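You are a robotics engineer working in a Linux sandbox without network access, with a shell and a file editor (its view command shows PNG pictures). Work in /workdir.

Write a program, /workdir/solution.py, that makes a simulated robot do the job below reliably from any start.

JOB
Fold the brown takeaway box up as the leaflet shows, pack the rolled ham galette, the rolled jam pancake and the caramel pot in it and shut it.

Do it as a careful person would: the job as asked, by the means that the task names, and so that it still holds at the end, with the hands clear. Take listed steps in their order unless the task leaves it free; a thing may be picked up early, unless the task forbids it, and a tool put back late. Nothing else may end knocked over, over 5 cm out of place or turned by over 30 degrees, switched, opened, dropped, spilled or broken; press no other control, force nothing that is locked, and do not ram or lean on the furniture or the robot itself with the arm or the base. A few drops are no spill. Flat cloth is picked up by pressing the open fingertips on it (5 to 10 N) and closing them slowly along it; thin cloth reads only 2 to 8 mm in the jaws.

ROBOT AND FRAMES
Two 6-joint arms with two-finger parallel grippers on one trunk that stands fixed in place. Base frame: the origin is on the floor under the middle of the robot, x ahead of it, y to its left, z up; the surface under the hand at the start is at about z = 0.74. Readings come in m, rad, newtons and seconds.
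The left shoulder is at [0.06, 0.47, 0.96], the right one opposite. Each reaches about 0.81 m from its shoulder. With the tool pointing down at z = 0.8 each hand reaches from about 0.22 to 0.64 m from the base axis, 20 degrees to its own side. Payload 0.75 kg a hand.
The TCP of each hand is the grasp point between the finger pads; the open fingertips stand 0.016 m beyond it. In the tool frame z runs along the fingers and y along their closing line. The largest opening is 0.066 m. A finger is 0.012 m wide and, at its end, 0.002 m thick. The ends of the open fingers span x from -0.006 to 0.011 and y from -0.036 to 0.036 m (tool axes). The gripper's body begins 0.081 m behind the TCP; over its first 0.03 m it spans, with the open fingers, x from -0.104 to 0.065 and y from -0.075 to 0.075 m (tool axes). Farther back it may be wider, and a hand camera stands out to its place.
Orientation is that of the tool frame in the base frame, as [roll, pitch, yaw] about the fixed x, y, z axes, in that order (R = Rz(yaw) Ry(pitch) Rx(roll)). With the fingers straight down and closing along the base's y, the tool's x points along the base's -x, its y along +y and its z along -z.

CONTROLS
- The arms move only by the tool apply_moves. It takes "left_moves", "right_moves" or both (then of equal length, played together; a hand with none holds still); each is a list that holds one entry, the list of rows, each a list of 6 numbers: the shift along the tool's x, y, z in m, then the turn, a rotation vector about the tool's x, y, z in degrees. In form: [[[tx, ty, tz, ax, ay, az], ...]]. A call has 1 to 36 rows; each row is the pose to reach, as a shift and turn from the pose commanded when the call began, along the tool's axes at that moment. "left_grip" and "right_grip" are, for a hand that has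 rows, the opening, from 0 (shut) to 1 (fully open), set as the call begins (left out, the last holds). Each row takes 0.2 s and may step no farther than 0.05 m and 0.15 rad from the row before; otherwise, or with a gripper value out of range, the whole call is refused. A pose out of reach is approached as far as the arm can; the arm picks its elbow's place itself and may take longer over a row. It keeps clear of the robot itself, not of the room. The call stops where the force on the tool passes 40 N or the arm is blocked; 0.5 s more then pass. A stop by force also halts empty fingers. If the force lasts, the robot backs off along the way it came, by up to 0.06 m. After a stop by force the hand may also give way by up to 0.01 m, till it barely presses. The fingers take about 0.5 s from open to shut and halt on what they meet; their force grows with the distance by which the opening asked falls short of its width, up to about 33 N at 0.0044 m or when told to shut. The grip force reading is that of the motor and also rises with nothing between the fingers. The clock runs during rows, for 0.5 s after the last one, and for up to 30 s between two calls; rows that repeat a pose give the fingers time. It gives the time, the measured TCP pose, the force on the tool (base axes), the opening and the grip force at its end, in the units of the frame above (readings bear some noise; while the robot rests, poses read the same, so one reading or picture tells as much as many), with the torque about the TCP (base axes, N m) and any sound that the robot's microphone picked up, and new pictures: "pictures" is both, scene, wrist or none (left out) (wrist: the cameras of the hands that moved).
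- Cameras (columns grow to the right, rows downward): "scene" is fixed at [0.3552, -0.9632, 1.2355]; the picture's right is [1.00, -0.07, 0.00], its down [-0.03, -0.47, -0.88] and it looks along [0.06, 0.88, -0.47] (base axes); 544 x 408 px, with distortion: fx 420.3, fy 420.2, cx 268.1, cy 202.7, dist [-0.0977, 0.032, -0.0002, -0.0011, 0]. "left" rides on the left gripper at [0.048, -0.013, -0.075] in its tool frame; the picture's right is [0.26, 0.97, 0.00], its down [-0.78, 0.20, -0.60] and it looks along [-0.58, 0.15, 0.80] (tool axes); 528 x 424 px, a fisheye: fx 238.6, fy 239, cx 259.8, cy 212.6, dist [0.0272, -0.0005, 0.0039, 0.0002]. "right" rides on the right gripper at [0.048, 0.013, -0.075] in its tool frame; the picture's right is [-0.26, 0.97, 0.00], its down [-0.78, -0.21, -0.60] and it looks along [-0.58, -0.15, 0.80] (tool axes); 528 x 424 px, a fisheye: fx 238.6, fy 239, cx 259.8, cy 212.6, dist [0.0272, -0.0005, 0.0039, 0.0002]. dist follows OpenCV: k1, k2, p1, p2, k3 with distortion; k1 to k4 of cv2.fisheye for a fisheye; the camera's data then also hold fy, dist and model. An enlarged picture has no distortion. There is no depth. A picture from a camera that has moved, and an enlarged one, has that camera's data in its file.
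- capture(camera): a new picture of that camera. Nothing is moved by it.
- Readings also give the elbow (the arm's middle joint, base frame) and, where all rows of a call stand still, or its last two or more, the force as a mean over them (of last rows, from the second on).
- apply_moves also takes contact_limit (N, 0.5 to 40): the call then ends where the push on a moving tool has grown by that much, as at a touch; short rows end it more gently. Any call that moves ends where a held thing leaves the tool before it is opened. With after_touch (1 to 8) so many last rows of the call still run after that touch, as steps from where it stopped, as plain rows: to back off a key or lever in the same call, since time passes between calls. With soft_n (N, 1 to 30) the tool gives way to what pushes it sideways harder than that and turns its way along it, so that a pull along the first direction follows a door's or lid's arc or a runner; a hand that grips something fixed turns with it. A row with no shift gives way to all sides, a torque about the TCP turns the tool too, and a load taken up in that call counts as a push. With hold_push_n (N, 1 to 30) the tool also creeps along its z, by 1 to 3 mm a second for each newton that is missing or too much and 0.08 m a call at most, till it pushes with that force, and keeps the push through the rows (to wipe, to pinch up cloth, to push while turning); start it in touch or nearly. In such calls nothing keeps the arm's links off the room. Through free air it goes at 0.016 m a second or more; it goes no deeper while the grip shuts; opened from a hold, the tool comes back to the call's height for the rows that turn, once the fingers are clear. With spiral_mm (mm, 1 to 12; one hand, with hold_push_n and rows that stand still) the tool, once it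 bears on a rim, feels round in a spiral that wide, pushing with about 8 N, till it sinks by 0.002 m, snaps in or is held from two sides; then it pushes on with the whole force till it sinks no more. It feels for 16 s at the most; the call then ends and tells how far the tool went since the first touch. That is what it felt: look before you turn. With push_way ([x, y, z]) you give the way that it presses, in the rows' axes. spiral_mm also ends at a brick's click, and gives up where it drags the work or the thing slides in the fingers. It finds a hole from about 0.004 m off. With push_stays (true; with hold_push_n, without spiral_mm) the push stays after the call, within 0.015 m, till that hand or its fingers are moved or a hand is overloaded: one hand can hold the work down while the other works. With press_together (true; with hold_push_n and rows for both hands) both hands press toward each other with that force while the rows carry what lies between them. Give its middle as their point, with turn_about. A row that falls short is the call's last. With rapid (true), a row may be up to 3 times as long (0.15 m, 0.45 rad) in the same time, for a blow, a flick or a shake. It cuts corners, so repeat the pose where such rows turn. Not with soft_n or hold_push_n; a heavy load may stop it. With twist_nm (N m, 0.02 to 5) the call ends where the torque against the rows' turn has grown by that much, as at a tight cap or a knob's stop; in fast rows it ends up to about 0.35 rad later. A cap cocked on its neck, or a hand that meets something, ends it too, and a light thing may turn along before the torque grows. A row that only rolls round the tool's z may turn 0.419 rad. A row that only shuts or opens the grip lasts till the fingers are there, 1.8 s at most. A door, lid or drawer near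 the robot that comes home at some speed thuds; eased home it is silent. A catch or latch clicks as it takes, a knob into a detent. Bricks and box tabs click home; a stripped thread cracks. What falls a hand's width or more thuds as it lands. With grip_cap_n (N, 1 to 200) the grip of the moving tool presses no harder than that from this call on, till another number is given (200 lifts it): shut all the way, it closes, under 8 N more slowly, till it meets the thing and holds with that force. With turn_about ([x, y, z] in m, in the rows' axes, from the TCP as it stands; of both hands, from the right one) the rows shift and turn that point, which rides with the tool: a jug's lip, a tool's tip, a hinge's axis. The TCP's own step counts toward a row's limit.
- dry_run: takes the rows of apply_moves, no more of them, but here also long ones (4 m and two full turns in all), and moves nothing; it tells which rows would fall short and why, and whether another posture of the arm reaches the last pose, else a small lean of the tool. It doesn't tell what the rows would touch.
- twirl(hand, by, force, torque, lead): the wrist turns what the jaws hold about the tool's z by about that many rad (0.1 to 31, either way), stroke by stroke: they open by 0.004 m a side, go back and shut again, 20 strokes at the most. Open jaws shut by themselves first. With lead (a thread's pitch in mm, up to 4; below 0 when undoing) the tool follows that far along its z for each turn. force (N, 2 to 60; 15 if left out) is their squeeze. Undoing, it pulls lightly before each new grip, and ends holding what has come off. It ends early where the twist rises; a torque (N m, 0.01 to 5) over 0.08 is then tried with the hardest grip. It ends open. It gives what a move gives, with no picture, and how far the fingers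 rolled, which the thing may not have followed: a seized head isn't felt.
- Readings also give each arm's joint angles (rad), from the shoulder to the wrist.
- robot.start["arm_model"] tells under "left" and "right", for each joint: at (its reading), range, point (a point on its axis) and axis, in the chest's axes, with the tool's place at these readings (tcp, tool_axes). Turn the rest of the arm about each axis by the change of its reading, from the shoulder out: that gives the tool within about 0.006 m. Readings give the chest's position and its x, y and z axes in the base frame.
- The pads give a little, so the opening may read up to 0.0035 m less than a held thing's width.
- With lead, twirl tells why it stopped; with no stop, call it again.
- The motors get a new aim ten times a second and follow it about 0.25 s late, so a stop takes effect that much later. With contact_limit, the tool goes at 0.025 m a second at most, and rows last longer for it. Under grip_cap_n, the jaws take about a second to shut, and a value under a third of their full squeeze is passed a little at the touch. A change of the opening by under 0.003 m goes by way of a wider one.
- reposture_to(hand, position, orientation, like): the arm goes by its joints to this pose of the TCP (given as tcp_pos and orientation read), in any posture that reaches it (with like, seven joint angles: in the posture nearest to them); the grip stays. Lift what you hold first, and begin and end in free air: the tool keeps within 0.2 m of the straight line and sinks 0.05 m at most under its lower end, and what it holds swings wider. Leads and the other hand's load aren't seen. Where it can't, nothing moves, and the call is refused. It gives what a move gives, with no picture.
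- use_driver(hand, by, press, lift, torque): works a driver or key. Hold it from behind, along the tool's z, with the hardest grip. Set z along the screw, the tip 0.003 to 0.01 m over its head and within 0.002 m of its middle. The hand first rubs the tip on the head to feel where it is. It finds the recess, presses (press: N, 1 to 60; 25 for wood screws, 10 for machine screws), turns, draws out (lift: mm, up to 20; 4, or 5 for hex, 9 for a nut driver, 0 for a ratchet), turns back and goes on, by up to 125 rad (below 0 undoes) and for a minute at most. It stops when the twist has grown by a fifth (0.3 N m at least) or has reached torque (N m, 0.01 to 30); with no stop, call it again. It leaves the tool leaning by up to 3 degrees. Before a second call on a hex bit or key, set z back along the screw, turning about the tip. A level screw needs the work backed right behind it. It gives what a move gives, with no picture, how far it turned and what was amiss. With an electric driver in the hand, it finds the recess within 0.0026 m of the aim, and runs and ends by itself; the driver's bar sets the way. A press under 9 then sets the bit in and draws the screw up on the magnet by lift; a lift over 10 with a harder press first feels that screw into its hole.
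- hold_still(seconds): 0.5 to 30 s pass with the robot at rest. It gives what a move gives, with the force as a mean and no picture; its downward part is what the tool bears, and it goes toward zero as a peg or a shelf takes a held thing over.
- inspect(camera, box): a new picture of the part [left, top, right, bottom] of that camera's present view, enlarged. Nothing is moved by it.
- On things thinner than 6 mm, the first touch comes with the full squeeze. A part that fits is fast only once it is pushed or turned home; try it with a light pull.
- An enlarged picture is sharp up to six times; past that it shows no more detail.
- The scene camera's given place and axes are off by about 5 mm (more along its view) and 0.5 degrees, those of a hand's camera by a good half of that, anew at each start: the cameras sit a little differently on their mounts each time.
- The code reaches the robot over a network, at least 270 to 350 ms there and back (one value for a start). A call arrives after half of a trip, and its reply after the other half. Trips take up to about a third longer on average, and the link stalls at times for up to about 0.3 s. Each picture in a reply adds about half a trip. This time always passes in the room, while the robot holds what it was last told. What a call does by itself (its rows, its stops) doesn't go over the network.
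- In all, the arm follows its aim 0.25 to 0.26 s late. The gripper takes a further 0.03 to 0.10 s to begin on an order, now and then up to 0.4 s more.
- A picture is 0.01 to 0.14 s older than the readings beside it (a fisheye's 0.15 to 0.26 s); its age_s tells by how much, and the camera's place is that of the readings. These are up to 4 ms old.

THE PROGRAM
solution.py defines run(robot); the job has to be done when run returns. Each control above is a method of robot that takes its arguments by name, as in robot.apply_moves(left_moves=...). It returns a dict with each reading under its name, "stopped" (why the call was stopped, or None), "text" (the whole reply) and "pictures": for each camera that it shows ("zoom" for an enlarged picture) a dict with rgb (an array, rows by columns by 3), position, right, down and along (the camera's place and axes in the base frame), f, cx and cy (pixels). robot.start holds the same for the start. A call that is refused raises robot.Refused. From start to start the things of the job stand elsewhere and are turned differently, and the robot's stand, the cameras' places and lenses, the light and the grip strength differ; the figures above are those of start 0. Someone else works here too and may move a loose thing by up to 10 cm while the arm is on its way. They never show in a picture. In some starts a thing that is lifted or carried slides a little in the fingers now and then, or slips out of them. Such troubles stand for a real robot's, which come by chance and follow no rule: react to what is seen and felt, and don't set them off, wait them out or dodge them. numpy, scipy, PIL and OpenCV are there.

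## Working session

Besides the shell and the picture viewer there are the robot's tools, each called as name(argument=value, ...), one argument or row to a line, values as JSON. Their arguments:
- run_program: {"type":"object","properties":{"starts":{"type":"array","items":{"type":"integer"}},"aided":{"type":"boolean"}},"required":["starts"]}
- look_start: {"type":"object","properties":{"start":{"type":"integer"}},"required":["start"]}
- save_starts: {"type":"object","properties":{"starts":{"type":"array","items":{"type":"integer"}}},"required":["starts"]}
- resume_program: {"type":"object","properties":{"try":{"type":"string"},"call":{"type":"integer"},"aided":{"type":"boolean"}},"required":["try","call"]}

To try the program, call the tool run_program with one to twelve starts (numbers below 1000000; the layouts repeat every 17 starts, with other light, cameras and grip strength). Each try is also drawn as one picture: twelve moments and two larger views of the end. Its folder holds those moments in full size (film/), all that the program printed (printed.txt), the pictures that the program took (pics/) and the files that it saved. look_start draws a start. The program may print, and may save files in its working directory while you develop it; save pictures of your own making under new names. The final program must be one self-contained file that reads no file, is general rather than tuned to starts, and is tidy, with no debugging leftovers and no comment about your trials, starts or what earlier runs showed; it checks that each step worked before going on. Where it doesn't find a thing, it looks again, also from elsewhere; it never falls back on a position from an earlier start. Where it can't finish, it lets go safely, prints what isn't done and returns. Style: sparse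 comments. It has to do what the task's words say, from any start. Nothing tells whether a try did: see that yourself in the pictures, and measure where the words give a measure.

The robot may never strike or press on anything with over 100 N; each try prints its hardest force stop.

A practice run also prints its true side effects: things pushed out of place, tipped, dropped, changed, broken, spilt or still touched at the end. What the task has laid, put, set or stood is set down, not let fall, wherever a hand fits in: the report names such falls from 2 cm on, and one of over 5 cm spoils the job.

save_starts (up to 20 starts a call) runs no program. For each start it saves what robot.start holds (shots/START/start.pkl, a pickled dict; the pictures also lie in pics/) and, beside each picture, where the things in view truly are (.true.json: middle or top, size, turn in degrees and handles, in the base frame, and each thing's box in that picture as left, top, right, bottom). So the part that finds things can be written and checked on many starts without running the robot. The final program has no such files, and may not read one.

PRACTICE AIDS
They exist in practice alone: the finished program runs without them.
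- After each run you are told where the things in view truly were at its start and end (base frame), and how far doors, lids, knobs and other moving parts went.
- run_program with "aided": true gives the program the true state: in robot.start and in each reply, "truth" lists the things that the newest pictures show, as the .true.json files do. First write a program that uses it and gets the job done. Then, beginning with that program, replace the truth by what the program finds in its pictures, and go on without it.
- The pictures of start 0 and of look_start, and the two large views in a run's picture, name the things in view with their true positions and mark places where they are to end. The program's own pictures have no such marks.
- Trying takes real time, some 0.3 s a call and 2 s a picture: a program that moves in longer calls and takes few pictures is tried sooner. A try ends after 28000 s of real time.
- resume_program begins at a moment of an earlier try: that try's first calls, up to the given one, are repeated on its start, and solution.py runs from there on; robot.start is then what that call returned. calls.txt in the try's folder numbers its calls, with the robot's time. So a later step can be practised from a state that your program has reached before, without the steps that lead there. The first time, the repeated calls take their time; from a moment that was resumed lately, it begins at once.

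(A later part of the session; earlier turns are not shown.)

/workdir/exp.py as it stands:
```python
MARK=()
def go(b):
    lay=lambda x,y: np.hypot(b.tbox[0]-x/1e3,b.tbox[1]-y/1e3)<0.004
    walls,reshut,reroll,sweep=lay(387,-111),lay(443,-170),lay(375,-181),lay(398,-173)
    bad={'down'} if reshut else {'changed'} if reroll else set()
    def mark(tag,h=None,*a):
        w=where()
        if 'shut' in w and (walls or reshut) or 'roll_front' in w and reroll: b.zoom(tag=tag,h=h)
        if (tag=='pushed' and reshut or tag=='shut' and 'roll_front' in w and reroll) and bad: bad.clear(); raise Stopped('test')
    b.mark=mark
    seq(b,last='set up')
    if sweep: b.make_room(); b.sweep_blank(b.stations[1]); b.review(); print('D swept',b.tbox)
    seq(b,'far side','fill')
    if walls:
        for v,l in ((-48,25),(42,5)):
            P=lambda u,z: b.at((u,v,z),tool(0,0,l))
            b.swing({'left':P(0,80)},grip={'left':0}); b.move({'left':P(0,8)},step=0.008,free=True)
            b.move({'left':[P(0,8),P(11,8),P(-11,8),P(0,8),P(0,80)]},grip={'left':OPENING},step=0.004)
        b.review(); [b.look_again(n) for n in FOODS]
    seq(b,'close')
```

```bash
cd /workdir && cat food.py watch.py
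```

```text
def placed(place, pose, height=0.0, tilt=0.0):
    """A tool pose given in the frame of a thing that lies at this place."""
    B = rz(place[2]) @ rx(tilt)
    return np.array([*place[:2], TABLE + height]) + B @ pose[0], B @ pose[1]


def food_points(name, place):
    half, wide, height = FOODS[name]
    grid = np.mgrid[-half:half:complex(0, half // 0.004), -wide:wide:7j, height:1].reshape(3, -1).T
    if name == "pot":
        grid = grid[np.hypot(grid[:, 0], grid[:, 1]) < 1.1 * wide]
    return grid @ rz(place[2]).T + [*place[:2], TABLE]


def grasp(offset, lean, jaws):
    R = tool(jaws, lean)
    return np.array([offset, 0, 3.5 + 5 * np.sin(rad(lean))]) / 1000 - R @ TIP, R


def wrap(angle, period=2 * np.pi):
    return (angle + period / 2) % period - period / 2


class Packer(Folder):
    """Moves the food with the left hand."""

    def find_food(self, views=()):
        left = self.arms["left"]
        lookouts = [(0.36, 0.24, 90), (0.36, 0.04, 90), (0.5, 0.32, 0), (0.33, 0.26, 0), (0.38, 0.1, -70), (0.42, 0.12, 160)]
        views = list(views)
        while True:
            if views:
                mosaic = Mosaic(views, self.shape, (0.16, -0.3), (0.84, 0.56))
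                self.food = {name: mosaic.find(name) for name in FOODS}
                if all(place is not None for place in self.food.values()):
                    return mosaic
            if not lookouts:
                raise Failed("not all of the food was found")
            x, y, jaws = lookouts.pop(0)
            self.rise("left", 150)
            self.swing({"left": (np.array([x, y, TABLE + 0.22]), tool(jaws))}, grip={"left": OPENING}, wait=1)
            views.append(self.look(left.hand))

    def look_again(self, name):
        """Whether the thing still lies where it was thought to."""
        old = self.food[name]
        new = Mosaic([self.look("left")], self.shape, old[:2] - 0.17, old[:2] + 0.17).find(name)
        if new is None:
            self.find_food()
            return False
        new[2] = old[2] + (name != "pot") * wrap(new[2] - old[2], np.pi)
        self.food[name] = new
        return np.linalg.norm(new[:2] - old[:2]) < 0.012 and abs(new[2] - old[2]) < 0.15

    def obstacles(self, but):
        things = [food_points(name, place) for name, place in self.food.items() if name != but]
        return KDTree(np.vstack([*things, card_points(self.shape), box_points(self.shape)[:, 1]]))

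    def fits(self, pose, width, obstacles):
        arm = self.arms["left"]
        q = arm.solve(*pose)
        if arm.room(q) < 0.04 or q[4] < 0.12:
            return False
        *centres, radii = arm.balls(q, width).T
        above_platform = np.hypot(np.maximum(centres[0] - 0.185, 0), np.maximum(centres[2] - 0.845, 0))
        return ((obstacles.query(np.transpose(centres))[0] - radii).min() > -0.002 and (above_platform > radii).all()
                and (centres[2] - radii)[2 * len(FINGER):].min() > TABLE + 0.012)

    def stretch(self, pose):
        arm = self.arms["left"]
        return 1000 * max(np.linalg.norm(pose[0] - arm.tool * pose[1][:, 2] - arm.shoulder) - 0.55, 0)

    def grasps(self, name, obstacles):
        """The ways to take the thing, best first: cost, turn of the thing's frame, and the tool's pose in that frame."""
        turns, offsets = (range(0, 360, 15), [0]) if name == "pot" else ((0, 180), (0, 15, 30, 42))
        stages = (0, OPENING), (0, 2 * FOODS[name][1]), (0.09, OPENING)
        for offset, lean in sorted(product(offsets, range(0, 57, 8)), key=sum):
            for turn, jaws in product(rad(turns), (90, 270)):
                place, hold = self.food[name] + [0, 0, turn], grasp(offset - 0.1 * lean, lean, jaws)
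                if all(self.fits(placed(place, hold, z), width, obstacles) for z, width in stages):
                    yield offset + lean + self.stretch(placed(place, hold)), turn, hold

    def plan(self, name, goals):
        """How to bring the thing to the first of the goals (place, height, tilt) that the arm can serve."""
        obstacles = self.obstacles(name)
        grasps = list(islice(self.grasps(name, obstacles), 200))
        width = 2 * FOODS[name][1] + 0.005
        for place, height, tilt in goals:
            options = []
            for (cost, turn, hold), half in product(grasps, (0, np.pi)):
                begin = self.food[name] + [0, 0, turn]
                way = wrap(place[2] + half - begin[2])
                end = np.array([*place[:2], begin[2] + way])
                options.append((cost + 5 * abs(way) + self.stretch(placed(end, hold)), turn, hold, begin, end))
            for _, turn, hold, begin, end in sorted(options, key=lambda option: option[0]):
                lean = tilt * np.cos(end[2] - place[2])
                if (self.fits(placed(end, hold, height, lean), width, obstacles)
                        and all(self.fits(placed(p, hold, 0.08), width, obstacles) for p in np.linspace(begin, end, 40))):
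                    return turn, hold, end, height, lean

    def follow_box(self, *places):
        """Measures the box anew; its contents and the given places move along with it."""
        before, inside = self.box, list(filter(self.packed, FOODS))
        self.locate()
        moved = lambda place: rz(self.box[2] - before[2]) @ (place - before) + self.box
        self.food.update({name: moved(self.food[name]) for name in inside})
        return list(map(moved, places))

    def slide(self, name, place, lift):
        """How far the carried thing has slid along the pads."""
        seen = Mosaic([self.look("left")], self.shape, place[:2] - 0.11, place[:2] + 0.11, lift).find(name)
        along = rz(place[2]) @ U
        distance = 0 if seen is None else (seen - place) @ along
        return along * distance * (abs(distance) > 0.006)

    def carry(self, name, turn, hold, end, height, tilt):
        h, size = "left", 2 * FOODS[name][1]
        holding = lambda: self.width(h) > size - 0.022
        self.rise(h, 100)
        self.swing({h: placed(self.food[name] + [0, 0, turn], hold, 0.09)}, grip={h: OPENING}, wait=1)
        if not self.look_again(name):
            return
        begin = self.food[name] + [0, 0, turn]
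        way, things = np.linspace(begin, end, 10), self.obstacles(name).data
        passed = KDTree(np.vstack([food_points(name, p) for p in way])[:, :2]).query(things[:, :2])[0] < 0.02
        lift = things[passed, 2].max(initial=TABLE) - TABLE + 0.016
        self.move({h: placed(begin, hold, 0.03)}, free=True)
        self.move({h: [placed(begin, hold, z) for z in (0.004, 0)]}, step=0.008)
        self.move({h: placed(begin, hold)}, grip={h: 0}, grip_cap_n=12, wait=4)
        self.mark("gripped", h)
        try:
            if not holding():
                raise Stopped(f"the {name} was missed")
            self.move({h: [placed(p, hold, lift, t) for p, t in zip(way, np.linspace(0, tilt, 10))]}, carrying=True, free=True)
            if height:
                end, = self.follow_box(end)
            grip = end - self.slide(name, way[-1], lift)
            self.mark("over", h)
            self.move({h: [placed(grip, hold, z, tilt) for z in (lift, height + 0.008, height + 0.002, height)]},
                      carrying=True, step=0.01)
        except Stopped:
            end = np.append(self.arms[h].tip()[:2], end[2])
            if holding():
                end = begin
                self.rise(h, 1000 * lift + 5)
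                self.move({h: [placed(begin, hold, z) for z in (lift, 0.008, 0)]}, step=0.012)
        self.mark("down", h)
        self.food[name] = end
        p, R = self.arms[h].pose(self.arms[h].aim)
        self.move({h: (p, R)}, grip={h: size + 0.007}, grip_cap_n=200, wait=2)
        self.rise(h, 95)
        self.rise(h, 115, grip={h: OPENING}, wait=1)
        self.look_again(name)

    def rake(self, name):
        """Hooks the shut fingers behind the nearer end of a thing that is out of reach and draws it in."""
        h, place, obstacles = "left", self.food[name], self.obstacles(name)
        half, wide, height = FOODS[name]
        home = unit((self.arms[h].shoulder - [*place[:2], 0]) * [1, 1, 0]) @ rz(place[2])
        pull = home if name == "pot" else V * np.sign(home[1])
        hook = U * np.sign(home[0]) * (half - wide) - pull * (wide + 0.016) + UP * height / 2
        for lean in range(28, 57, 4):
            R = rz(np.arctan2(home[1], home[0])) @ tool(270, lean)
            path = [placed(place, (hook + d - R @ TIP, R)) for d in (0.03 * UP, 0 * UP, 0.04 * pull, 0.04 * pull + 0.05 * home)]
            if all(self.fits(pose, 0, obstacles) for pose in path[:3]):
                self.rise(h, 100)
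                self.swing({h: (path[0][0] - 0.08 * path[0][1][:, 2], path[0][1])}, grip={h: 0})
                self.move({h: path}, step=0.008)
                self.mark("raked", h)
                self.rise(h, 130, grip={h: OPENING}, wait=1)
                return self.look_again(name)
        raise Failed(f"the {name} is out of reach")

    def gap(self, name, spot):
        """Distance to the other food if the thing lay at this spot."""
        others = np.vstack([food_points(n, p) for n, p in self.food.items() if n != name])
        return KDTree(others[:, :2]).query(food_points(name, spot)[:, :2])[0].min()

    def park(self, name, taken, limit):
        """Lays the thing on bare table within easy reach, clear of the taken points and of the other food."""
        here = self.food[name]
        far = lambda spot: np.linalg.norm(spot[:2] - self.arms["left"].shoulder[:2])
        grid = product(np.arange(0.28, 0.62, 0.015), np.arange(0.09, 0.4, 0.015), rad(range(0, 180, 30)))
        spots = [np.array(spot) for spot in grid if far(spot) < limit]
        spots.sort(key=lambda p: np.linalg.norm(p[:2] - here[:2]) + 0.02 * abs(wrap(p[2] - here[2], np.pi)) + 2 * max(far(p), 0.52))

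        def free(spot, room):
            points = food_points(name, spot)[:, :2]
            return self.table.query(points)[0].max() < 0.004 and taken.query(points)[0].min() > 0.022 and self.gap(name, spot) > room

        plan = self.plan(name, islice(((spot, 0, 0) for room in (0.04, 0.025) for spot in spots if free(spot, room)), 30))
        if plan:
            self.carry(name, *plan)
        else:
            self.rake(name)

    def clear_table(self, taken):
        for _ in range(12):
            names = [name for name, place in self.food.items() if taken.query(food_points(name, place)[:, :2])[0].min() < 0.015]
            if not names:
                return
            self.park(names[0], taken, 0.6)
        raise Failed("the food could not be moved out of the way")

    def packed(self, name):
        u, v, _ = self.local(food_points(name, self.food[name])).T
        return np.abs(u).max() < 98 and -90 < v.min() and v.max() < 83

    def pack(self, name):
        side = {"galette": 1, "pancake": -1, "pot": 0}[name]
        grid = sorted(product(range(-51, 52, 17), [-4] if side else range(-45, 46, 15)), key=lambda p: np.hypot(p[0] - 51 * side, p[1]))
        for _ in range(10):
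            if self.packed(name):
                return
            goals = [(rz(self.box[2]) @ (u / 1000, v / 1000, np.pi / 2 * abs(side)) + self.box,
                      0.003 + abs(side * u) / 17000, -abs(side) * rad(u / 5)) for u, v in grid]
            plan = self.plan(name, [goal for goal in goals if self.gap(name, goal[0]) > 0.002] or goals)
            if plan:
                self.carry(name, *plan)
            else:
                self.park(name, KDTree(card_points(self.shape)[:, :2] + [0, 0.025]), 0.53)
        raise Failed(f"the {name} is not in the box")


def tool(jaws, lean_u=0.0, lean_v=0.0):
    """Fingers down and closing along the bearing `jaws`; the wrist leans toward +u and +v (degrees)."""
    upright = frame(-UP, rz(rad(jaws))[:, 0])
    a, b = ry(rad(lean_u)), rx(-rad(lean_v))
    return (a @ b if abs(upright[0, 1]) > 0.7 else b @ a) @ upright


def finger(R, toward, width=OPENING):
    """The fingertip that lies on the given side, in the tool frame."""
    return TIP + [0, np.sign(R[:, 1] @ toward) * width / 2, 0]


def along_chain(start, way, lengths, angles):
    """End point and outward normal of panels that hinge one on the other."""
    p, total = np.array(start, float), 0.0
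    for length, angle in zip(lengths, angles):
        total += rad(angle)
        p = p + length * (way * np.cos(total) + UP * np.sin(total))
    return p, way * np.sin(total) - UP * np.cos(total)


# Jaw bearing, leans (degrees), shift and height (mm) of the left and the right hand for each calibration picture.
POSTURES = [
    ((90, 10, 0, -30, 0, 210), (90, 10, 0, -30, 0, 210)),
    ((150, 0, 0, -10, 20, 190), (90, 0, 35, -50, -80, 110)),
    ((110, -15, 30, -50, -20, 110), (60, -15, 0, -40, -30, 130)),
    ((90, 10, 62, -50, -30, 120), (90, 10, -55, -50, 20, 120)),
    ((45, 15, 20, -30, 0, 140), (135, -15, -20, -30, 0, 140)),
    ((0, 0, 38, 20, -40, 90), (180, 0, -28, 0, 20, 90)),
    ((0, -25, 5, 20, 20, 130), (180, 30, 0, -40, -20, 100)),
    ((0, 10, -15, -30, 110, 170), (180, -30, 0, 30, -20, 100)),
    ((-50, 0, 10, 0, 40, 150), (225, 0, -10, 10, -20, 140)),
    ((-90, -20, 20, 50, 20, 160), (270, 0, -45, 30, 0, 110)),
]


class Watcher(Hands):
    """Keeps track of the box."""

    def __init__(self, robot):
        super().__init__(robot)
        self.shape = np.zeros(5 + len(PANELS))
        self.locked = []

    @property
    def box(self):
        return self.shape[FLAT]

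    @box.setter
    def box(self, place):
        self.shape[FLAT] = place

    def at(self, uvz, R, point=TIP, push=(0, 0, 0)):
        """The tool pose that puts a point of the tool at a place of the box frame (mm)."""
        B = rz(self.box[2])
        return np.array([*self.box[:2], TABLE]) + B @ uvz / 1000 - B @ R @ point, B @ R, B @ np.array(push, float)

    def local(self, points):
        return 1000 * (points - self.shape[:3]) @ rz(self.box[2])

    def near(self, place, tolerance):
        return np.linalg.norm((self.box - place) * [1, 1, 0.15]) < tolerance

    def rise(self, hand, height, **args):
        arm = self.arms[hand]
        p, R = arm.pose(arm.aim)
        self.move({hand: (p + UP * max(TABLE + height / 1000 - arm.tip(arm.aim)[2], 0), R)}, **args)

    def look(self, hand):
        picture = self.call("capture", camera=hand)["pictures"]
        return View(dict(self.reply, pictures=picture), hand, self.arms)

    def calibration_views(self):
        views, places = [], {"left": (0.36, 0.12), "right": (0.36, -0.22)}
        for postures in POSTURES:
            goals = {}
            for h, posture in zip(HANDS, postures):
                R = tool(*posture[:3])
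                goals[h] = np.add([*places[h], TABLE], np.divide(posture[3:], 1000)) - R @ TIP, R
            reply = self.swing(goals, grip=dict.fromkeys(HANDS, OPENING), wait=1, pictures="wrist")
            views += [View(reply, h, self.arms) for h in HANDS]
            if len(views) == 2:
                self.shape[:6] = 0.39, -0.15, TABLE, 0, 0, 0
                self.shape = search(views, self.shape, 0.18, 0.21, 72)
                x, y = np.clip(self.box[:2], [0.34, -0.13], [0.39, -0.05])
                places = {"left": (x, y + 0.17), "right": (x, y - 0.16)}
        return views

    def survey(self):
        """Finds the flat blank and calibrates both arms on it."""
        sigma = np.append(np.repeat([0.03, 0.1], 3), np.zeros(len(PANELS) - 1))
        for _ in range(3):
            views = self.calibration_views()
            for again in (False, True):
                guesses = [self.shape if again else search([view], self.shape, 0.06, 0.06, 12) for view in views]
                pairs = [(view, Fit([view], guess, sigma)) for view, guess in zip(views, guesses)]
                pairs = [(view, fit) for view, fit in pairs if fit.share > 0.75 and fit.hit.sum() > 45]
                if len(pairs) < 8:
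                    break
                self.shape, misfit = calibrate(self.arms, *zip(*pairs))
                print("D", self.box, misfit.round(1), [f.hit.sum() for _, f in pairs])
                for view in views:
                    view.p, view.R = view.place()
                agree = [view.arm.hand for (view, _), m in zip(pairs, misfit) if m < 4]
                if again and min(map(agree.count, HANDS)) >= 6:
                    return views
        raise Failed("the flat box was not found")

    def rough_fit(self, views, guess, unsure, loose):
        """Slides and bends the shape, one number at a time, to where it covers most card."""
        def score(s):
            return coverage(views, s) - 6 * np.abs(s - guess)[6:].sum()

        bends = [(SLOT[name], np.arange(0, 121, 8) - guess[SLOT[name]]) for name in unsure]
        slides = [(0, np.arange(-3, 4) * 0.005), (1, np.arange(-3, 4) * 0.005), (5, np.arange(-3, 4) * 0.035)]
        sways = [(6 + i, np.arange(-3, 4) * 4) for i in np.flatnonzero(loose)]
        shape = guess
        for i, steps in bends + slides + sways + slides:
            shape = max((shape + step * np.eye(len(shape))[i] for step in [0, *steps]), key=score)
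        return shape

    def locate(self, *outcomes):
        """Measures the box anew; each outcome gives likely angles of the panels that were just worked on."""
        views, fits = [self.look(h) for h in HANDS], []
        u, _, z = self.local(self.arms["right"].tip())
        square = self.locked + [("side", np.sign(u))] * bool(self.holds("right") and z < 30)
        options = [(bent, ()) for bent in outcomes or [{}]] + [(bent, bent) for bent in outcomes if len(outcomes) == 1]
        for reach in (0, 0.12):
            for bent, unsure in options:
                guess, known = self.shape.copy(), {**bent, **dict.fromkeys(square, 90)}
                guess[[SLOT[name] for name in known]] = list(known.values())
                loose = [guess[SLOT["back" if name == "lid" else name]] > 5 and name not in square for name in list(PANELS)[1:]]
                sigma = np.append([0.01, 0.01, 0.0007, 0.003, 0.003, 0.05], np.where(loose, 8, 0.7))
                if reach:
                    guess = search(views, guess, reach, reach, 30)
                fits.append(Fit(views, self.rough_fit(views, guess, unsure, loose), sigma))
            fit = max(fits, key=lambda fit: fit.merit)
            if fit.share > 0.75:
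                break
        if fit.share < 0.5:
            raise Stopped("the box is not seen")
        self.shape = fit.shape
        self.shape[2:5] = TABLE, 0, 0
        return fit

    def angle(self, *name):
        return self.shape[SLOT[name if len(name) > 1 else name[0]]]

    def lid_angle(self):
        return self.angle("back") + 0.72 * self.angle("lid")

    def hover(self, hand, pose, width):
        """Goes to a pose above the box, and follows the box if it was moved meanwhile."""
        for _ in range(3):
            before = self.box
            self.swing({hand: pose()}, grip={hand: width}, grip_cap_n=200, wait=1)
            self.locate()
            if self.near(before, 0.006):
                return

    def holds(self, hand):
        return self.arms[hand].width == 0 and self.width(hand) > 0.0008

    def stand_by(self, *hands, height=0):
        """Takes the hands up and back to where their cameras overlook the box."""
        x, y = np.clip(self.box[:2], [0.33, -0.16], [0.42, 0])
        raised = np.interp(self.lid_angle(), [5, 10, 40, 80], [0, 100, 100, 170])
        places = {"left": ((0, 170, 130 + height), tool(0, 0, 12)),
                  "right": ((0, -170 - 0.3 * raised, 130 + max(raised, height)), tool(180, 0, -10))}
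        for h in hands:
            self.rise(h, 75)
        goals = {h: (np.divide(p, 1000) + [x, y, TABLE] - R @ TIP, R) for h, (p, R) in places.items() if h in hands}
        self.swing(goals, grip=dict.fromkeys(hands, OPENING), grip_cap_n=200, wait=1)

    def review(self, *outcomes):
        for height in (0, 90, 40):
            try:
                self.stand_by(*(h for h in HANDS if not self.holds(h)), height=height)
                return self.locate(*outcomes)
            except Stopped:
                self.withdraw()
        raise Failed("the box is not seen")

    def let_go(self, hand, width):
        self.move({hand: self.arms[hand].pose()}, grip={hand: width}, grip_cap_n=200, wait=2)
        self.rise(hand, 75)

    def withdraw(self):
        """Frees both hands, wherever they were stopped."""
        for h, arm in self.arms.items():
            p, R = arm.pose()
            for back in (0, 0.04, 0.09):
                with suppress(Stopped):
                    self.move({h: (p - back * R[:, 2], R)}, grip={h: min(self.width(h) + 0.01, OPENING)}, grip_cap_n=200, wait=1)
```

```bash
cd /workdir && mkdir -p bak/c7 && cp core.py sight.py watch.py steps.py food.py job.py dev.py exp.py bak/c7/ && sh o.sh 070_start27; sh o.sh 070_start30; sh o.sh 070_start32
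```

```text
/workdir/runs/070_start27
gauge  =14 set up
D carry pancake [382 99 66.] -> [385 165 90.] lean 0 off 0 cpu 9
F23 pancake true [383 99 752 67 0] uv [ 91 256.] err -2 0 1 False
D carry pancake [381 99 69.] -> [385 165 90.] lean 0 off 0 cpu 11
F38 pancake true [383 99 752 67 0] uv [ 91 256.] err -2 2 -1 False
D carry pancake [381 101 66.] -> [385 165 90.] lean 0 off 0 cpu 20
F44 pancake true [383 99 752 67 0] uv [ 91 256.] err -2 0 1 False
D carry pancake [381 99 69.] -> [385 165 90.] lean 0 off 0 cpu 23
F50 pancake true [383 99 752 67 0] uv [ 91 256.] err -2 0 1 False
D carry pancake [381 99 69.] -> [385 165 90.] lean 0 off 0 cpu 25
F59 pancake true [383 99 752 67 0] uv [ 91 256.] err -1 2 -1 False
D carry pancake [382 101 66.] -> [385 165 90.] lean 0 off 0 cpu 30
F65 pancake true [383 99 752 67 0] uv [ 91 256.] err -2 0 1 False
D carry pancake [381 99 69.] -> [385 165 90.] lean 0 off 0 cpu 32
F71 pancake true [383 99 752 67 0] uv [ 91 256.] err -2 0 1 False
D carry pancake [381 99 69.] -> [385 165 90.] lean 0 off 0 cpu 35
F77 pancake true [383 99 752 67 0] uv [ 91 256.] err -2 0 1 False
D carry pancake [381 99 69.] -> [385 165 90.] lean 0 off 0 cpu 37
F95 pancake true [383 99 752 67 0] uv [ 91 256.] err -1 1 -1 False
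D carry pancake [382 100 66.] -> [385 165 90.] lean 0 off 0 cpu 49
F114 pancake true [383 99 752 67 0] uv [ 91 256.] err -2 1 -1 False
D carry pancake [381 100 66.] -> [385 165 90.] lean 0 off 0 cpu 60
F121 pancake true [383 99 752 67 0] uv [ 91 256.] err -2 0 1 False
D carry pancake [381 99 69.] -> [385 165 90.] lean 0 off 0 cpu 63
F127 pancake true [383 99 752 67 0] uv [ 91 256.] err -2 0 1 False
EXC 127 Failed(the food could not be moved out of the way) [make_room:self.clear_table(KDTree(np.vstack([*swept, lane])[:, :2])), clear_table:raise Failed("the food could not be moved out of the way")
/workdir/runs/070_start30
gauge  =14 set up
D carry pancake [410 115 102.] -> [400 165 90.] lean 0 off 0 cpu 9
F26 pancake true [410 116 752 101 0] uv [-114 306.] err 1 -1 -2 False
D carry pancake [411 114 99.] -> [400 165 90.] lean 0 off 0 cpu 14
F35 pancake true [410 116 752 101 0] uv [-114 306.] err 1 -1 -2 False
D carry pancake [411 114 99.] -> [400 165 90.] lean 0 off 0 cpu 18
F44 pancake true [410 116 752 101 0] uv [-114 306.] err 1 -1 -2 False
D carry pancake [411 114 99.] -> [400 165 90.] lean 0 off 0 cpu 23
F53 pancake true [410 116 752 101 0] uv [-114 306.] err 1 -1 -2 False
D carry pancake [411 114 99.] -> [400 165 90.] lean 0 off 0 cpu 27
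F62 pancake true [410 116 752 101 0] uv [-114 306.] err 1 -1 -2 False
D carry pancake [411 114 99.] -> [400 165 90.] lean 0 off 0 cpu 32
F71 pancake true [410 116 752 101 0] uv [-114 306.] err 1 -1 -2 False
D carry pancake [411 114 99.] -> [400 165 90.] lean 0 off 0 cpu 36
F80 pancake true [410 116 752 101 0] uv [-114 306.] err 1 -1 -2 False
D carry pancake [411 114 99.] -> [400 165 90.] lean 0 off 0 cpu 41
F89 pancake true [410 116 752 101 0] uv [-114 306.] err 1 -1 -2 False
D carry pancake [411 114 99.] -> [400 165 90.] lean 0 off 0 cpu 45
F98 pancake true [410 116 752 101 0] uv [-114 306.] err 1 -1 -2 False
D carry pancake [411 114 99.] -> [400 165 90.] lean 0 off 0 cpu 50
F107 pancake true [410 116 752 101 0] uv [-114 306.] err 1 -1 -2 False
D carry pancake [411 114 99.] -> [400 165 90.] lean 0 off 0 cpu 55
F116 pancake true [410 116 752 101 0] uv [-114 306.] err 1 -1 -2 False
D carry pancake [411 114 99.] -> [400 165 90.] lean 0 off 0 cpu 59
F125 pancake true [410 116 752 101 0] uv [-114 306.] err 1 -1 -2 False
EXC 125 Failed(the food could not be moved out of the way) [seq:if on: b.attempt(f); b.point(name), attempt:return stage(), <lambda>:both = lambda what, step: [(what, lambda s=s: step(s)) for s, side:
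/workdir/runs/070_start32
gauge  =14 set up
D carry galette [510 106 90.] -> [475 150 90.] lean 15 off -1 cpu 9
F20 galette true [511 106 752 90 0] uv [ 25 267.] err -2 3 0 True
S25 seen 0 true -3 z 12 tilt 0
F30 galette true [474 148 752 90 0] uv [-29 284.] err 0 3 0 True
D carry pancake [280 175 42.] -> [370 180 90.] lean 0 off 0 cpu 10
F48 pancake true [282 174 752 41 0] uv [-206 205.] err -1 1 1 False
D carry pancake [280 175 42.] -> [370 180 90.] lean 0 off 0 cpu 22
F67 pancake true [282 174 752 41 0] uv [-206 205.] err -1 0 1 False
D carry pancake [281 175 42.] -> [370 180 90.] lean 0 off 0 cpu 33
F86 pancake true [282 174 752 41 0] uv [-206 205.] err -1 0 1 False
D carry pancake [281 175 42.] -> [370 180 90.] lean 0 off 0 cpu 45
F105 pancake true [282 174 752 41 0] uv [-206 205.] err -1 0 1 False
D carry pancake [281 175 42.] -> [370 180 90.] lean 0 off 0 cpu 57
F124 pancake true [282 174 752 41 0] uv [-206 205.] err -1 1 1 False
D carry pancake [280 175 42.] -> [370 180 90.] lean 0 off 0 cpu 69
F147 pancake true [282 174 752 41 0] uv [-206 205.] err -1 1 1 False
D carry pancake [280 175 42.] -> [370 180 90.] lean 0 off 0 cpu 83
F165 pancake true [282 174 752 41 0] uv [-206 205.] err -1 0 1 False
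D carry pancake [281 175 42.] -> [370 180 90.] lean 0 off 0 cpu 94
F184 pancake true [282 174 752 41 0] uv [-206 205.] err -1 0 1 False
D carry pancake [281 175 42.] -> [370 180 90.] lean 0 off 0 cpu 105
F200 pancake true [282 174 752 41 0] uv [-207 205.] err -1 0 1 False
D carry pancake [281 175 42.] -> [370 180 90.] lean 0 off 0 cpu 114
F218 pancake true [282 174 752 41 0] uv [-206 205.] err 0 1 1 False
D carry pancake [281 175 42.] -> [370 180 90.] lean 0 off 0 cpu 126
F237 pancake true [282 174 752 41 0] uv [-206 205.] err -1 0 1 False
EXC 237 Failed(the food could not be moved out of the way) [seq:if on: b.attempt(f); b.point(name), attempt:return stage(), <lambda>:both = lambda what, step: [(what, lambda s=s: step(s)) for s, side:
```

```bash
cd /workdir && cat sight.py
```

```text
U, V = np.eye(3)[:2]
TABLE = 0.74
rad = np.radians


def blank():
    """Parent, hinge distance, direction and outline of each panel of the flat box (mm; v points to its front)."""
    def whole(*half):
        return list(half) + [(-u, v) for u, v in half[::-1]]

    panels = {
        "floor": (None, 0, V, whole((94, -84), (94, 84))),
        "front": ("floor", 84, V, whole((95.5, 84), (95.5, 137.3))),
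        "rim": ("front", 137.3, V, whole((91, 137.3), (91, 144))),
        "inner": ("rim", 144, V, whole((91, 144), (88, 195), (70, 195), (68.5, 198), (35.5, 198), (34, 195))),
        "back": ("floor", 84, -V, whole((94, -84), (94, -136.9))),
        "lid": ("back", 136.9, -V, whole((90, -136.9), (90, -294))),
        "tuck": ("lid", 294, -V, whole((84, -294), (73, -338))),
    }
    ear = [(97, 80.7), (144.5, 80.7), (144.5, 121), (135, 140), (97, 140)]
    wing = [(89.4, -140), (97, -143), (108, -150), (118, -161), (127, -175), (134, -190), (134, -269), (89.4, -287)]
    for s in (1, -1):
        panels["side", s] = "floor", 94, s * U, np.multiply([(94, -80.7), (147, -80.7), (147, 80.7), (94, 80.7)], (s, 1))
        panels["wing", s] = "lid", 89.4, s * U, np.multiply(wing, (s, 1))
        for e in (1, -1):
            panels["ear", s, e] = ("side", s), 80.7, e * V, np.multiply(ear, (s, e))
    return panels


def border(corners, step=5.0):
    """Points along an outline, on the card's lower and upper face, and which of them lie clear of its corners."""
    corners = np.array(corners, float)
    points, clear = [], []
    for a, b in zip(corners, np.roll(corners, -1, 0)):
        n = max(round(np.linalg.norm(b - a) / step), 1)
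        points += list(np.linspace(a, b, n, endpoint=False))
        clear += [i > 0 for i in range(n)]
    return np.array([[(u, v, 0), (u, v, 3)] for u, v in points]) / 1000, np.array(clear)


PANELS = blank()
BORDERS = {name: border(panel[3]) for name, panel in PANELS.items()}
# The shape of the box is a vector: position (3), rotation vector (3), then the angle of each hinge in degrees.
SLOT = {name: 5 + i for i, name in enumerate(PANELS)}
OWNER = np.concatenate([[SLOT[name]] * len(b[0]) for name, b in BORDERS.items()])
STRAIGHT = np.concatenate([b[1] for b in BORDERS.values()])
FLAT = [0, 1, 5]
PLATFORM = border([(178, -620), (178, 620), (-100, 620), (-100, -620)], 25)[0][:, 0]


def panel_frames(shape):
    frames = {"floor": (rot(shape[3:6]), shape[:3])}
    for name, (parent, hinge, way, _) in list(PANELS.items())[1:]:
        R, p = frames[parent]
        turn = rot(np.array([way[1], -way[0], 0]) * rad(shape[SLOT[name]]))
        pivot = (hinge * way + 1.5 * UP) / 1000
        frames[name] = R @ turn, p + R @ (pivot - turn @ pivot)
    return frames


def box_points(shape):
    return np.concatenate([BORDERS[name][0] @ R.T + p for name, (R, p) in panel_frames(shape).items()])


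def sample(image, uv):
    flat = np.resize(uv.astype(np.float32), (uv.size // 2048 + 1, 1024, 2))
    values = cv2.remap(image, flat, None, cv2.INTER_LINEAR)
    return values.reshape(-1, *image.shape[2:])[:uv.size // 2].reshape(uv.shape[:-1] + image.shape[2:])


class View:
    """A picture of a hand camera, with the part of it that the robot itself leaves free."""

    def __init__(self, reply, hand, arms):
        self.lens = picture = reply["pictures"][hand]
        self.arm, self.q = arms[hand], arms[hand].q
        p, R = read_pose(reply, hand)
        self.mount = R.T @ (picture["position"] - p), R.T @ frame(picture["along"], np.array(picture["down"]))
        self.p, self.R = self.place()
        self.rgb = cv2.GaussianBlur(picture["rgb"].astype(np.float32), (0, 0), 0.8)
        rows, columns = np.indices(self.rgb.shape[:2])
        free = (np.hypot(columns - picture["cx"], rows - picture["cy"]) < 1.05 * picture["f"]).astype(np.uint8)
        for h, arm in arms.items():
            for ball in arm.balls(arm.q, reply[h + "_gripper_width"])[:2 * len(FINGER) if h == hand else None]:
                self.cover(free, ball[:3], ball[3] + (0.004 if h == hand else 0.008))
        for height in np.linspace(0.768, 0.832, 9):
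            cv2.fillPoly(free, [self.pixels(PLATFORM + height * UP).astype(np.int32)], 0)
        self.free = free.astype(np.float32)
        if self.arm.grey is None:
            self.arm.grey = self.table_colour()
        self.rgb *= self.arm.grey.mean() / self.arm.grey
        red, green, blue = np.moveaxis(self.rgb, -1, 0)
        burnt = picture["rgb"] > 248
        red[:] = np.maximum(red, burnt[..., 0] * (2 * green - blue))
        self.warmth = red - blue
        self.card = np.clip((self.warmth - 20 - 0.12 * blue) / 12, burnt[..., 1] - 1.0, 1).astype(np.float32) * self.free

    def place(self, cal=None):
        cal = self.arm.cal if cal is None else cal
        p, R = self.arm.pose(self.q, cal)
        return p + R @ (self.mount[0] + cal[9:12]), R @ self.mount[1] @ rot(cal[6:9])

    def pixels(self, points):
        P, lens = (points - self.p) @ self.R, self.lens
        r = np.hypot(P[..., 0], P[..., 1]) + 1e-12
        angle = np.arctan2(r, P[..., 2])
        gain = angle * np.polyval([*lens["dist"][::-1], 1], np.minimum(angle, 1.2) ** 2) / r
        return P[..., :2] * gain[..., None] * [lens["f"], lens["fy"]] + [lens["cx"], lens["cy"]]

    def table_colour(self):
        uv = self.pixels(np.mgrid[0.26:0.54:0.01, -0.4:0.3:0.01, 0:1].reshape(3, -1).T + TABLE * UP)
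        seen = sample(self.rgb, uv)[sample(self.free, uv) > 0.9]
        brown = (seen[:, 0] - seen[:, 2]) / (seen.sum(1) + 1)
        return np.median(seen[np.abs(brown - np.percentile(brown, 12)) < 0.015], 0)

    def cover(self, mask, centre, radius):
        ring = np.exp(1j * np.linspace(0, 2 * np.pi, 12, endpoint=False))
        across = frame(centre - self.p, self.R[:, 1] + 0.1)[:, :2]
        rim = self.pixels(centre + radius * np.column_stack([ring.real, ring.imag]) @ across.T)
        if (centre - self.p) @ self.R[:, 2] > -radius:
            cv2.fillPoly(mask, [rim.astype(np.int32)], 0)

    def silhouette(self, uv):
        mask = np.zeros(self.free.shape, np.uint8)
        for panel in np.split((uv * 16).astype(np.int32), np.flatnonzero(np.diff(OWNER)) + 1):
            for face in (0, 1):
                cv2.fillPoly(mask, [np.ascontiguousarray(panel[:, face])], 1, shift=4)
        return mask

    def overlap(self, points):
        mask = self.silhouette(self.pixels(points))
        return cv2.mean(self.card, mask)[0] * cv2.countNonZero(mask)

    def edges(self, points, reach):
        """For the points on the box's silhouette: their index, outward normal, and the card's edge found along it."""
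        uv = self.pixels(points)
        mask = cv2.morphologyEx(self.silhouette(uv), cv2.MORPH_CLOSE, np.ones((7, 7), np.uint8)).astype(np.float32)
        i = np.tile(np.flatnonzero(STRAIGHT), 2)
        normal = (uv[i] - uv[i - 1]).mean(1)[:, ::-1] * np.repeat([[1, -1], [-1, 1]], len(i) // 2, 0)
        length = np.linalg.norm(normal, axis=1)
        normal /= length[:, None] + 1e-9
        face = (((uv[i, 1] - uv[i, 0]) * normal).sum(1) > 0).astype(int)
        line = lambda steps: uv[i, face][:, None] + np.reshape(steps, (-1, np.shape(steps)[-1], 1)) * normal[:, None]
        keep = (sample(mask, line([2, 4, 6])).max(1) < 0.3) & (sample(self.free, line([-3, 3])).min(1) > 0.9)
        keep &= length > 1
        i, face, normal = i[keep], face[keep], normal[keep]
        steps = np.arange(-reach - 1.5, reach + 1.6, 0.5)
        drop = sample(self.warmth, line(steps - 1)) - sample(self.warmth, line(steps + 1))
        likely = sample(self.warmth, line(steps - 3)) > np.maximum(2 * sample(self.warmth, line(steps + 3.5)), 18)
        likely &= (drop > 4) & (drop >= np.roll(drop, 1, 1)) & (drop >= np.roll(drop, -1, 1))
        k = (drop * likely / (1 + (steps / reach) ** 2))[:, 1:-1].argmax(1) + 1
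        a, b, c = (drop[np.arange(len(k)), k + j] for j in (-1, 0, 1))
        found = likely[np.arange(len(k)), k]
        offset = steps[k] + 0.25 * np.clip((a - c) / (a - 2 * b + c - 1e-6), -1, 1)
        return (i, face), normal, line(offset[:, None])[:, 0], found


class Fit:
    """Bends a guess of the box's shape, known to within `sigma`, to the edges in the views."""

    def __init__(self, views, guess, sigma, reaches=(20, 14, 9, 6, 4, 3)):
        self.shape = guess.copy()
        loose = np.flatnonzero(sigma)
        nudges = np.diag(sigma)[loose]
        for reach in reaches:
            matches = [view.edges(box_points(self.shape), reach) for view in views]
            found = np.concatenate([m[3] for m in matches])

            def misses(shape):
                points = box_points(shape)
                return np.concatenate([((view.pixels(points[index]) - edge) * normal).sum(1)
                                       for view, (index, normal, edge, _) in zip(views, matches)])

            miss = misses(self.shape)
            J = np.column_stack([(misses(self.shape + 1e-3 * n) - miss) * 1e3 for n in nudges])
            for _ in range(4):
                weight = found / (1 + (3 * miss / reach) ** 2) ** 2 / reach
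                H = J.T @ (J * weight[:, None]) + np.eye(len(loose))
                pull = J.T @ (weight * miss) + (self.shape - guess)[loose] / sigma[loose]
                self.shape = self.shape - np.linalg.solve(H, pull) @ nudges
                miss = misses(self.shape)
        self.covariance = nudges.T @ np.linalg.inv(H) @ nudges
        self.doubt = np.sqrt(np.diag(self.covariance))
        self.owner = np.concatenate([OWNER[m[0][0]] for m in matches])
        self.hit = found & (np.abs(miss) < 1.5)
        self.share = self.hit.sum() / max(len(self.hit), 40)
        self.merit = coverage(views, self.shape) * (1 + self.share)


def coverage(views, shape):
    points = box_points(shape)
    return sum(view.overlap(points) for view in views)


def card_points(shape):
    """Points spread over the panels."""
    grid = np.mgrid[-140:141:14.0, -332:200:14].reshape(2, -1).T
    return np.array([R[:, :2] @ g / 1000 + p for name, (R, p) in panel_frames(shape).items() for g in grid
                     if cv2.pointPolygonTest(np.float32(PANELS[name][3]), g, False) > 0])


def search(views, guess, dx, dy, turn):
    """The place within these bounds of the guess where the box covers most card and least lies round it."""
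    inside = card_points(np.append(np.zeros(6), guess[6:]))
    grid = np.mgrid[-0.2:0.2:0.016, -0.4:0.26:0.016, 0:1].reshape(3, -1).T
    gap = np.linalg.norm(grid[:, None, :2] - inside[:, :2], axis=2).min(1)
    points = np.vstack([inside, grid[(gap > 0.018) & (gap < 0.042)]])
    signs = np.where(np.arange(len(points)) < len(inside), 1, -1)
    shifts = np.mgrid[-dx:dx + 1e-6:0.015, -dy:dy + 1e-6:0.015, 0:1].reshape(3, -1).T + guess[:3]
    best = []
    for yaw in guess[5] + rad(np.arange(-turn, turn + 1, 6)):
        placed = shifts[:, None] + points @ rz(yaw).T
        score = sum(sample(view.card, view.pixels(placed)) @ signs for view in views)
        best.append((score.max(), *shifts[score.argmax()], 0, 0, yaw))
    return np.append(max(best)[1:], guess[6:])


def calibrate(arms, views, fits):
    """Solves both arms' calibration from the poses of the flat blank; gives its shape and each view's misfit."""
    spread = np.tile(np.repeat([0.1, 0.1, 0.006, 0.003, 0.03, 0.02], 3), 2)
    weights = []
    for view, fit in zip(views, fits):
        wobble = np.diag(np.repeat([0.0005, 0.003], 3))
        wobble[:3, 3:] = 0.003 * np.cross(np.eye(3), fit.shape[:3] - view.p).T
        weights.append(np.linalg.cholesky(np.linalg.inv(0.4 * fit.covariance[:6, :6] + wobble @ wobble.T)).T)

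    def misfits(x):
        rows = []
        for view, fit, W in zip(views, fits, weights):
            p, R = view.place(x[3:].reshape(2, -1)[HANDS.index(view.arm.hand)])
            M = view.R @ R.T
            rows.append(W @ (np.append(view.p + M @ ([*x[:2], TABLE] - p), log(M @ rz(x[2]))) - fit.shape[:6]))
        return np.array(rows)

    x = np.concatenate([np.median([fit.shape[FLAT] for fit in fits], 0), *(arms[h].cal for h in HANDS)])
    x = least_squares(lambda x: np.append(misfits(x), x[3:] / spread), x, loss="soft_l1", ftol=1e-4, x_scale="jac").x
    for h, cal in zip(HANDS, x[3:].reshape(2, -1)):
        arms[h].cal = cal
    return np.append([*x[:2], TABLE, 0, 0, x[2]], np.zeros(len(PANELS) - 1)), np.linalg.norm(misfits(x), axis=1)


# half length, half width and height (m)
FOODS = {"galette": (0.064, 0.0215, 0.024), "pancake": (0.064, 0.0215, 0.024), "pot": (0.025, 0.025, 0.018)}
CELL = 0.002


class Mosaic:
    """The table as seen from above, blended from several views."""

    def __init__(self, views, shape, low, high, lift=0.0):
        self.ground = TABLE + lift
        self.xy = np.moveaxis(np.mgrid[low[0]:high[0]:CELL, low[1]:high[1]:CELL], 0, -1)
        self.views = [(view, view.silhouette(view.pixels(box_points(shape)))) for view in views]

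    def blend(self, height):
        """Red, green and blue at this height, how much of it is the box, and whether it was seen."""
        points = np.dstack([self.xy, np.full(self.xy.shape[:2], self.ground + height)])
        total = 0
        for view, box in self.views:
            layers = sample(np.dstack([view.rgb, box]), view.pixels(points))
            steep = (view.p[2] - self.ground) / np.linalg.norm(points - view.p, axis=2)
            weight = sample(view.free, view.pixels(points)) ** 4 * steep ** 6 * (steep > 0.4) * (1.01 - layers[..., 3])
            total = total + np.dstack([layers, np.ones_like(weight)]) * weight[..., None]
        return *np.moveaxis(total[..., :4] / (total[..., 4:] + 1e-12), -1, 0), total[..., 4] > 1e-6

    def bare(self, food):
        """Where there is nothing on the table but the box and the food."""
        red, green, blue, box, seen = self.blend(0)
        grey = np.abs(red - blue) + np.abs(red + blue - 2 * green) < 25
        return seen & (grey | (box > 0.1) | (KDTree(food).query(self.xy)[0] < 0.025))

    def best(self, score):
        return self.xy[score >= score.max() - 0.01].mean(0), score.max()

    def roll(self, name):
        """A roll is told by its paper band, red for the galette and purple for the pancake."""
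        red, green, blue, box, seen = self.blend(0.013)
        warmth = (red - blue) * (1 if name == "galette" else -1)
        band = np.clip(np.minimum((red + blue - 2 * green - 40) / 20, warmth / 10), -1, 1) * seen
        band = cv2.morphologyEx(band, cv2.MORPH_CLOSE, np.ones((7, 7)))
        dough = np.clip((red - blue - 25) / 15, -1, 1) * seen * (1 - box) + 0.6 * box
        offsets = np.moveaxis(np.mgrid[-35:36, -35:36], 0, -1) * CELL
        found = []
        for yaw in rad(np.arange(0, 180, 3)):
            along, across = np.moveaxis(np.abs(offsets @ rz(yaw)[:2, :2]), -1, 0)
            middle, whole = (np.clip(np.minimum(half - along, 0.021 - across) / 0.006 + 0.5, 0, 1) for half in (0.028, 0.064))
            paper = cv2.filter2D(band, -1, middle)
            score = (paper + cv2.filter2D(dough, -1, whole - middle)) / whole.sum()
            xy, top = self.best(np.where(paper > 0.5 * middle.sum(), score, -1))
            found.append((top, *xy, yaw))
        return np.array(max(found)[1:]) if max(found)[0] > 0.5 else None

    def pot(self):
        """The pot is a white ring round an orange lid."""
        red, _, blue, _, seen = self.blend(0.019)

        def ring(image, radius):
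            shifts = radius / CELL * np.exp(1j * rad(np.arange(0, 360, 20)))
            return np.array([cv2.warpAffine(image, np.array([[1, 0, s.real], [0, 1, s.imag]]), image.shape[::-1]) for s in shifts])

        white = np.clip((ring(blue, 0.0235) - ring(blue, 0.032)) / 60, -1, 1) * ring(seen * 1.0, 0.033)
        orange = np.clip((ring(red - blue, 0.016) - ring(red - blue, 0.025)) / 60, -1, 1) * ring(seen * 1.0, 0.026)
        xy, top = self.best((np.percentile(white, 30, 0) + np.percentile(orange, 30, 0) + white.mean(0) + orange.mean(0)) / 4)
        return np.append(xy, 0.0) if top > 0.55 else None

    def find(self, name):
        return self.pot() if name == "pot" else self.roll(name)
```

```bash
cd /workdir && ls runs/070_start27/pics | head -60; sed -n 10,24p runs/070_start27/calls.txt | cut -c1-200; cat mo.py off.py mont.py sub.py; ls runs | tail -30; df -h . | tail -1
```

```text
000_left.json
000_left.png
000_right.json
000_right.png
000_scene.json
000_scene.png
003_left.json
003_left.png
003_right.json
003_right.png
004_left.json
004_left.png
004_right.json
004_right.png
006_left.json
006_left.png
006_right.json
006_right.png
010_left.json
010_left.png
010_right.json
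010_right.png
011_left.json
011_left.png
011_right.json
011_right.png
013_left.json
013_left.png
013_right.json
013_right.png
015_left.json
015_left.png
015_right.json
015_right.png
017_left.json
017_left.png
017_right.json
017_right.png
019_left.json
019_left.png
019_right.json
019_right.png
023_left.json
023_left.png
023_right.json
023_right.png
031_left.json
031_left.png
035_left.json
035_left.png
039_left.json
039_left.png
043_left.json
043_left.png
047_left.json
047_left.png
051_left.json
051_left.png
054_left.json
054_left.png
10 42.3 s apply_moves
11 49.7 s apply_moves
12 57.6 s apply_moves
13 66.0 s apply_moves
14 69.9 s apply_moves
15 84.8 s apply_moves
16 87.3 s apply_moves
17 88.6 s apply_moves
18 96.7 s apply_moves
19 99.0 s apply_moves
20 99.3 s capture
21 101.2 s apply_moves
22 105.4 s apply_moves
23 105.8 s capture
24 109.3 s apply_moves
exec(open('lv.py').read().split("if __name__")[0])
def survey_views(L):
    e=[x for x in L if x[1]=='point'][0]
    class R: start=L[0][3]
    b=Job(R); [b.arms[h].__dict__.update(copy.deepcopy(e[4][0][h])) for h in HANDS]; b.__dict__.update(e[4][1])
    return b,[mkview(x[3],h,b.arms) for x in L if 0<x[0]<=e[0] and x[1]=='apply_moves' and x[3].get('pictures') for h in HANDS]
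if __name__=='__main__':
    ims=[]
    for r in sys.argv[1:]:
        b,vs=survey_views(load(r)); m=Mosaic(vs,b.shape,(0.16,-0.3),(0.84,0.56)); R,G,B,box,seen=m.blend(0)
        im=np.dstack([B,G,R]).clip(0,255).astype(np.uint8).copy()
        cv2.drawContours(im,cv2.findContours(m.bare().astype(np.uint8),cv2.RETR_LIST,cv2.CHAIN_APPROX_NONE)[0],-1,(0,255,0),1)
        im=im[::-1,::-1].copy(); cv2.putText(im,r[9:],(3,20),0,0.6,(0,255,255),2); ims.append(im)
    mont(ims,'/tmp/m.png',3,1)
import pickle,time,glob,json,sys
for f in 'core sight watch steps food job'.split(): exec(open(f'/workdir/{f}.py').read())
np.set_printoptions(precision=3,suppress=True,linewidth=170,legacy='1.25')
def mont(ims,out,cols,sc):
    ims=[cv2.resize(i,None,fx=sc,fy=sc,interpolation=cv2.INTER_AREA) for i in ims]; cols=min(cols,len(ims))
    H=max(i.shape[0] for i in ims); W=max(i.shape[1] for i in ims); M=np.zeros((H*-(-len(ims)//cols),W*cols,3),np.uint8)
    for k,i in enumerate(ims): M[k//cols*H:k//cols*H+i.shape[0],k%cols*W:k%cols*W+i.shape[1]]=i
    cv2.imwrite(out,M)
def draw(v,shape=None,tag='',all_=False):
    im=v.lens['rgb'][:,:,::-1].copy()
    cv2.drawContours(im,cv2.findContours(v.free.astype(np.uint8),cv2.RETR_LIST,cv2.CHAIN_APPROX_NONE)[0],-1,(255,120,0),1)
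    if shape is not None:
        P=box_points(shape); idx,n,e,f=v.edges(P,3); uv=v.pixels(P[idx])
        if all_:
            for u in v.pixels(P[:,1]): cv2.circle(im,tuple(int(x) for x in np.round(u)),0,(255,0,255),-1)
        for u,ee,nn,ff in zip(uv,e,n,f): cv2.circle(im,tuple(int(x) for x in np.round(u)),1,(0,255,0) if ff and abs((u-ee)@nn)<1.5 else (0,0,255),-1)
    cv2.putText(im,str(tag),(3,20),0,0.6,(0,255,255),2)
    return im
def mkview(r,h,arms):
    for k,a in arms.items(): a.q=a.ik(*read_pose(r,k))
    return View(r,h,arms)
import sys,cv2,numpy as np
out,cols,sc=sys.argv[1],int(sys.argv[2]),float(sys.argv[3]); ims=[]
for f in sys.argv[4:]:
    im=cv2.imread(f); im=cv2.resize(im,None,fx=sc,fy=sc,interpolation=cv2.INTER_AREA); cv2.putText(im,f.split('/')[-1][:-4],(2,9),0,0.33,(0,255,255),1); ims.append(im)
cols=min(cols,len(ims)); H=max(i.shape[0] for i in ims); W=max(i.shape[1] for i in ims); M=np.zeros((H*-(-len(ims)//cols),W*cols,3),np.uint8)
for k,i in enumerate(ims): M[k//cols*H:k//cols*H+i.shape[0],k%cols*W:k%cols*W+i.shape[1]]=i
cv2.imwrite(out,M)
def sub(f,a,b):
    s=open(f).read(); assert s.count(a)==1,(f,a,s.count(a)); open(f,'w').write(s.replace(a,b))
060_start12
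061_start12
062_start12
063_start12
064_start12
065_start12
066_start12
067_start12
067_start3
067_start6
067_start9
068_start18
068_start22
068_start26
068_start31
068_start37
068_start42
068_start45
068_start50
069_start31
070_start17
070_start19
070_start21
070_start24
070_start26
070_start27
070_start30
070_start31
070_start32
070_start45
/dev/vda        252G  4.7G   77G   6% /
```

```bash
cd /workdir && ls runs/070_start30/pics/*.png | sed -n 20,30p; ls runs/070_start32/pics/*.png | sed -n 20,32p; python3 mont.py /tmp/m.png 3 0.9 runs/070_start27/pics/031_left.png runs/070_start27/pics/035_left.png $(ls runs/070_start30/pics/*.png | sed -n 24,25p) $(ls runs/070_start32/pics/*.png | sed -n 26,27p); cat runs/070_start27/pics/031_left.json
```

```text
runs/070_start30/pics/019_left.png
runs/070_start30/pics/019_right.png
runs/070_start30/pics/023_left.png
runs/070_start30/pics/023_right.png
runs/070_start30/pics/031_left.png
runs/070_start30/pics/035_left.png
runs/070_start30/pics/040_left.png
runs/070_start30/pics/044_left.png
runs/070_start30/pics/048_left.png
runs/070_start30/pics/051_left.png
runs/070_start30/pics/056_left.png
runs/070_start32/pics/020_left.png
runs/070_start32/pics/020_right.png
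runs/070_start32/pics/024_left.png
runs/070_start32/pics/024_right.png
runs/070_start32/pics/032_left.png
runs/070_start32/pics/039_left.png
runs/070_start32/pics/045_left.png
runs/070_start32/pics/049_left.png
runs/070_start32/pics/052_left.png
runs/070_start32/pics/056_left.png
runs/070_start32/pics/060_left.png
runs/070_start32/pics/063_left.png
runs/070_start32/pics/067_left.png
{"position": [0.3776, 0.0532, 0.9281], "right": [-0.9926, 0.1201, 0.0195], "down": [0.1096, 0.8118, 0.5736], "along": [0.0531, 0.5715, -0.8189], "f": 238.6, "cx": 259.8, "cy": 212.6, "fy": 239.0, "dist": [0.0272, -0.0005, 0.0039, 0.0002], "model": "fisheye", "age_s": 0.19}
```

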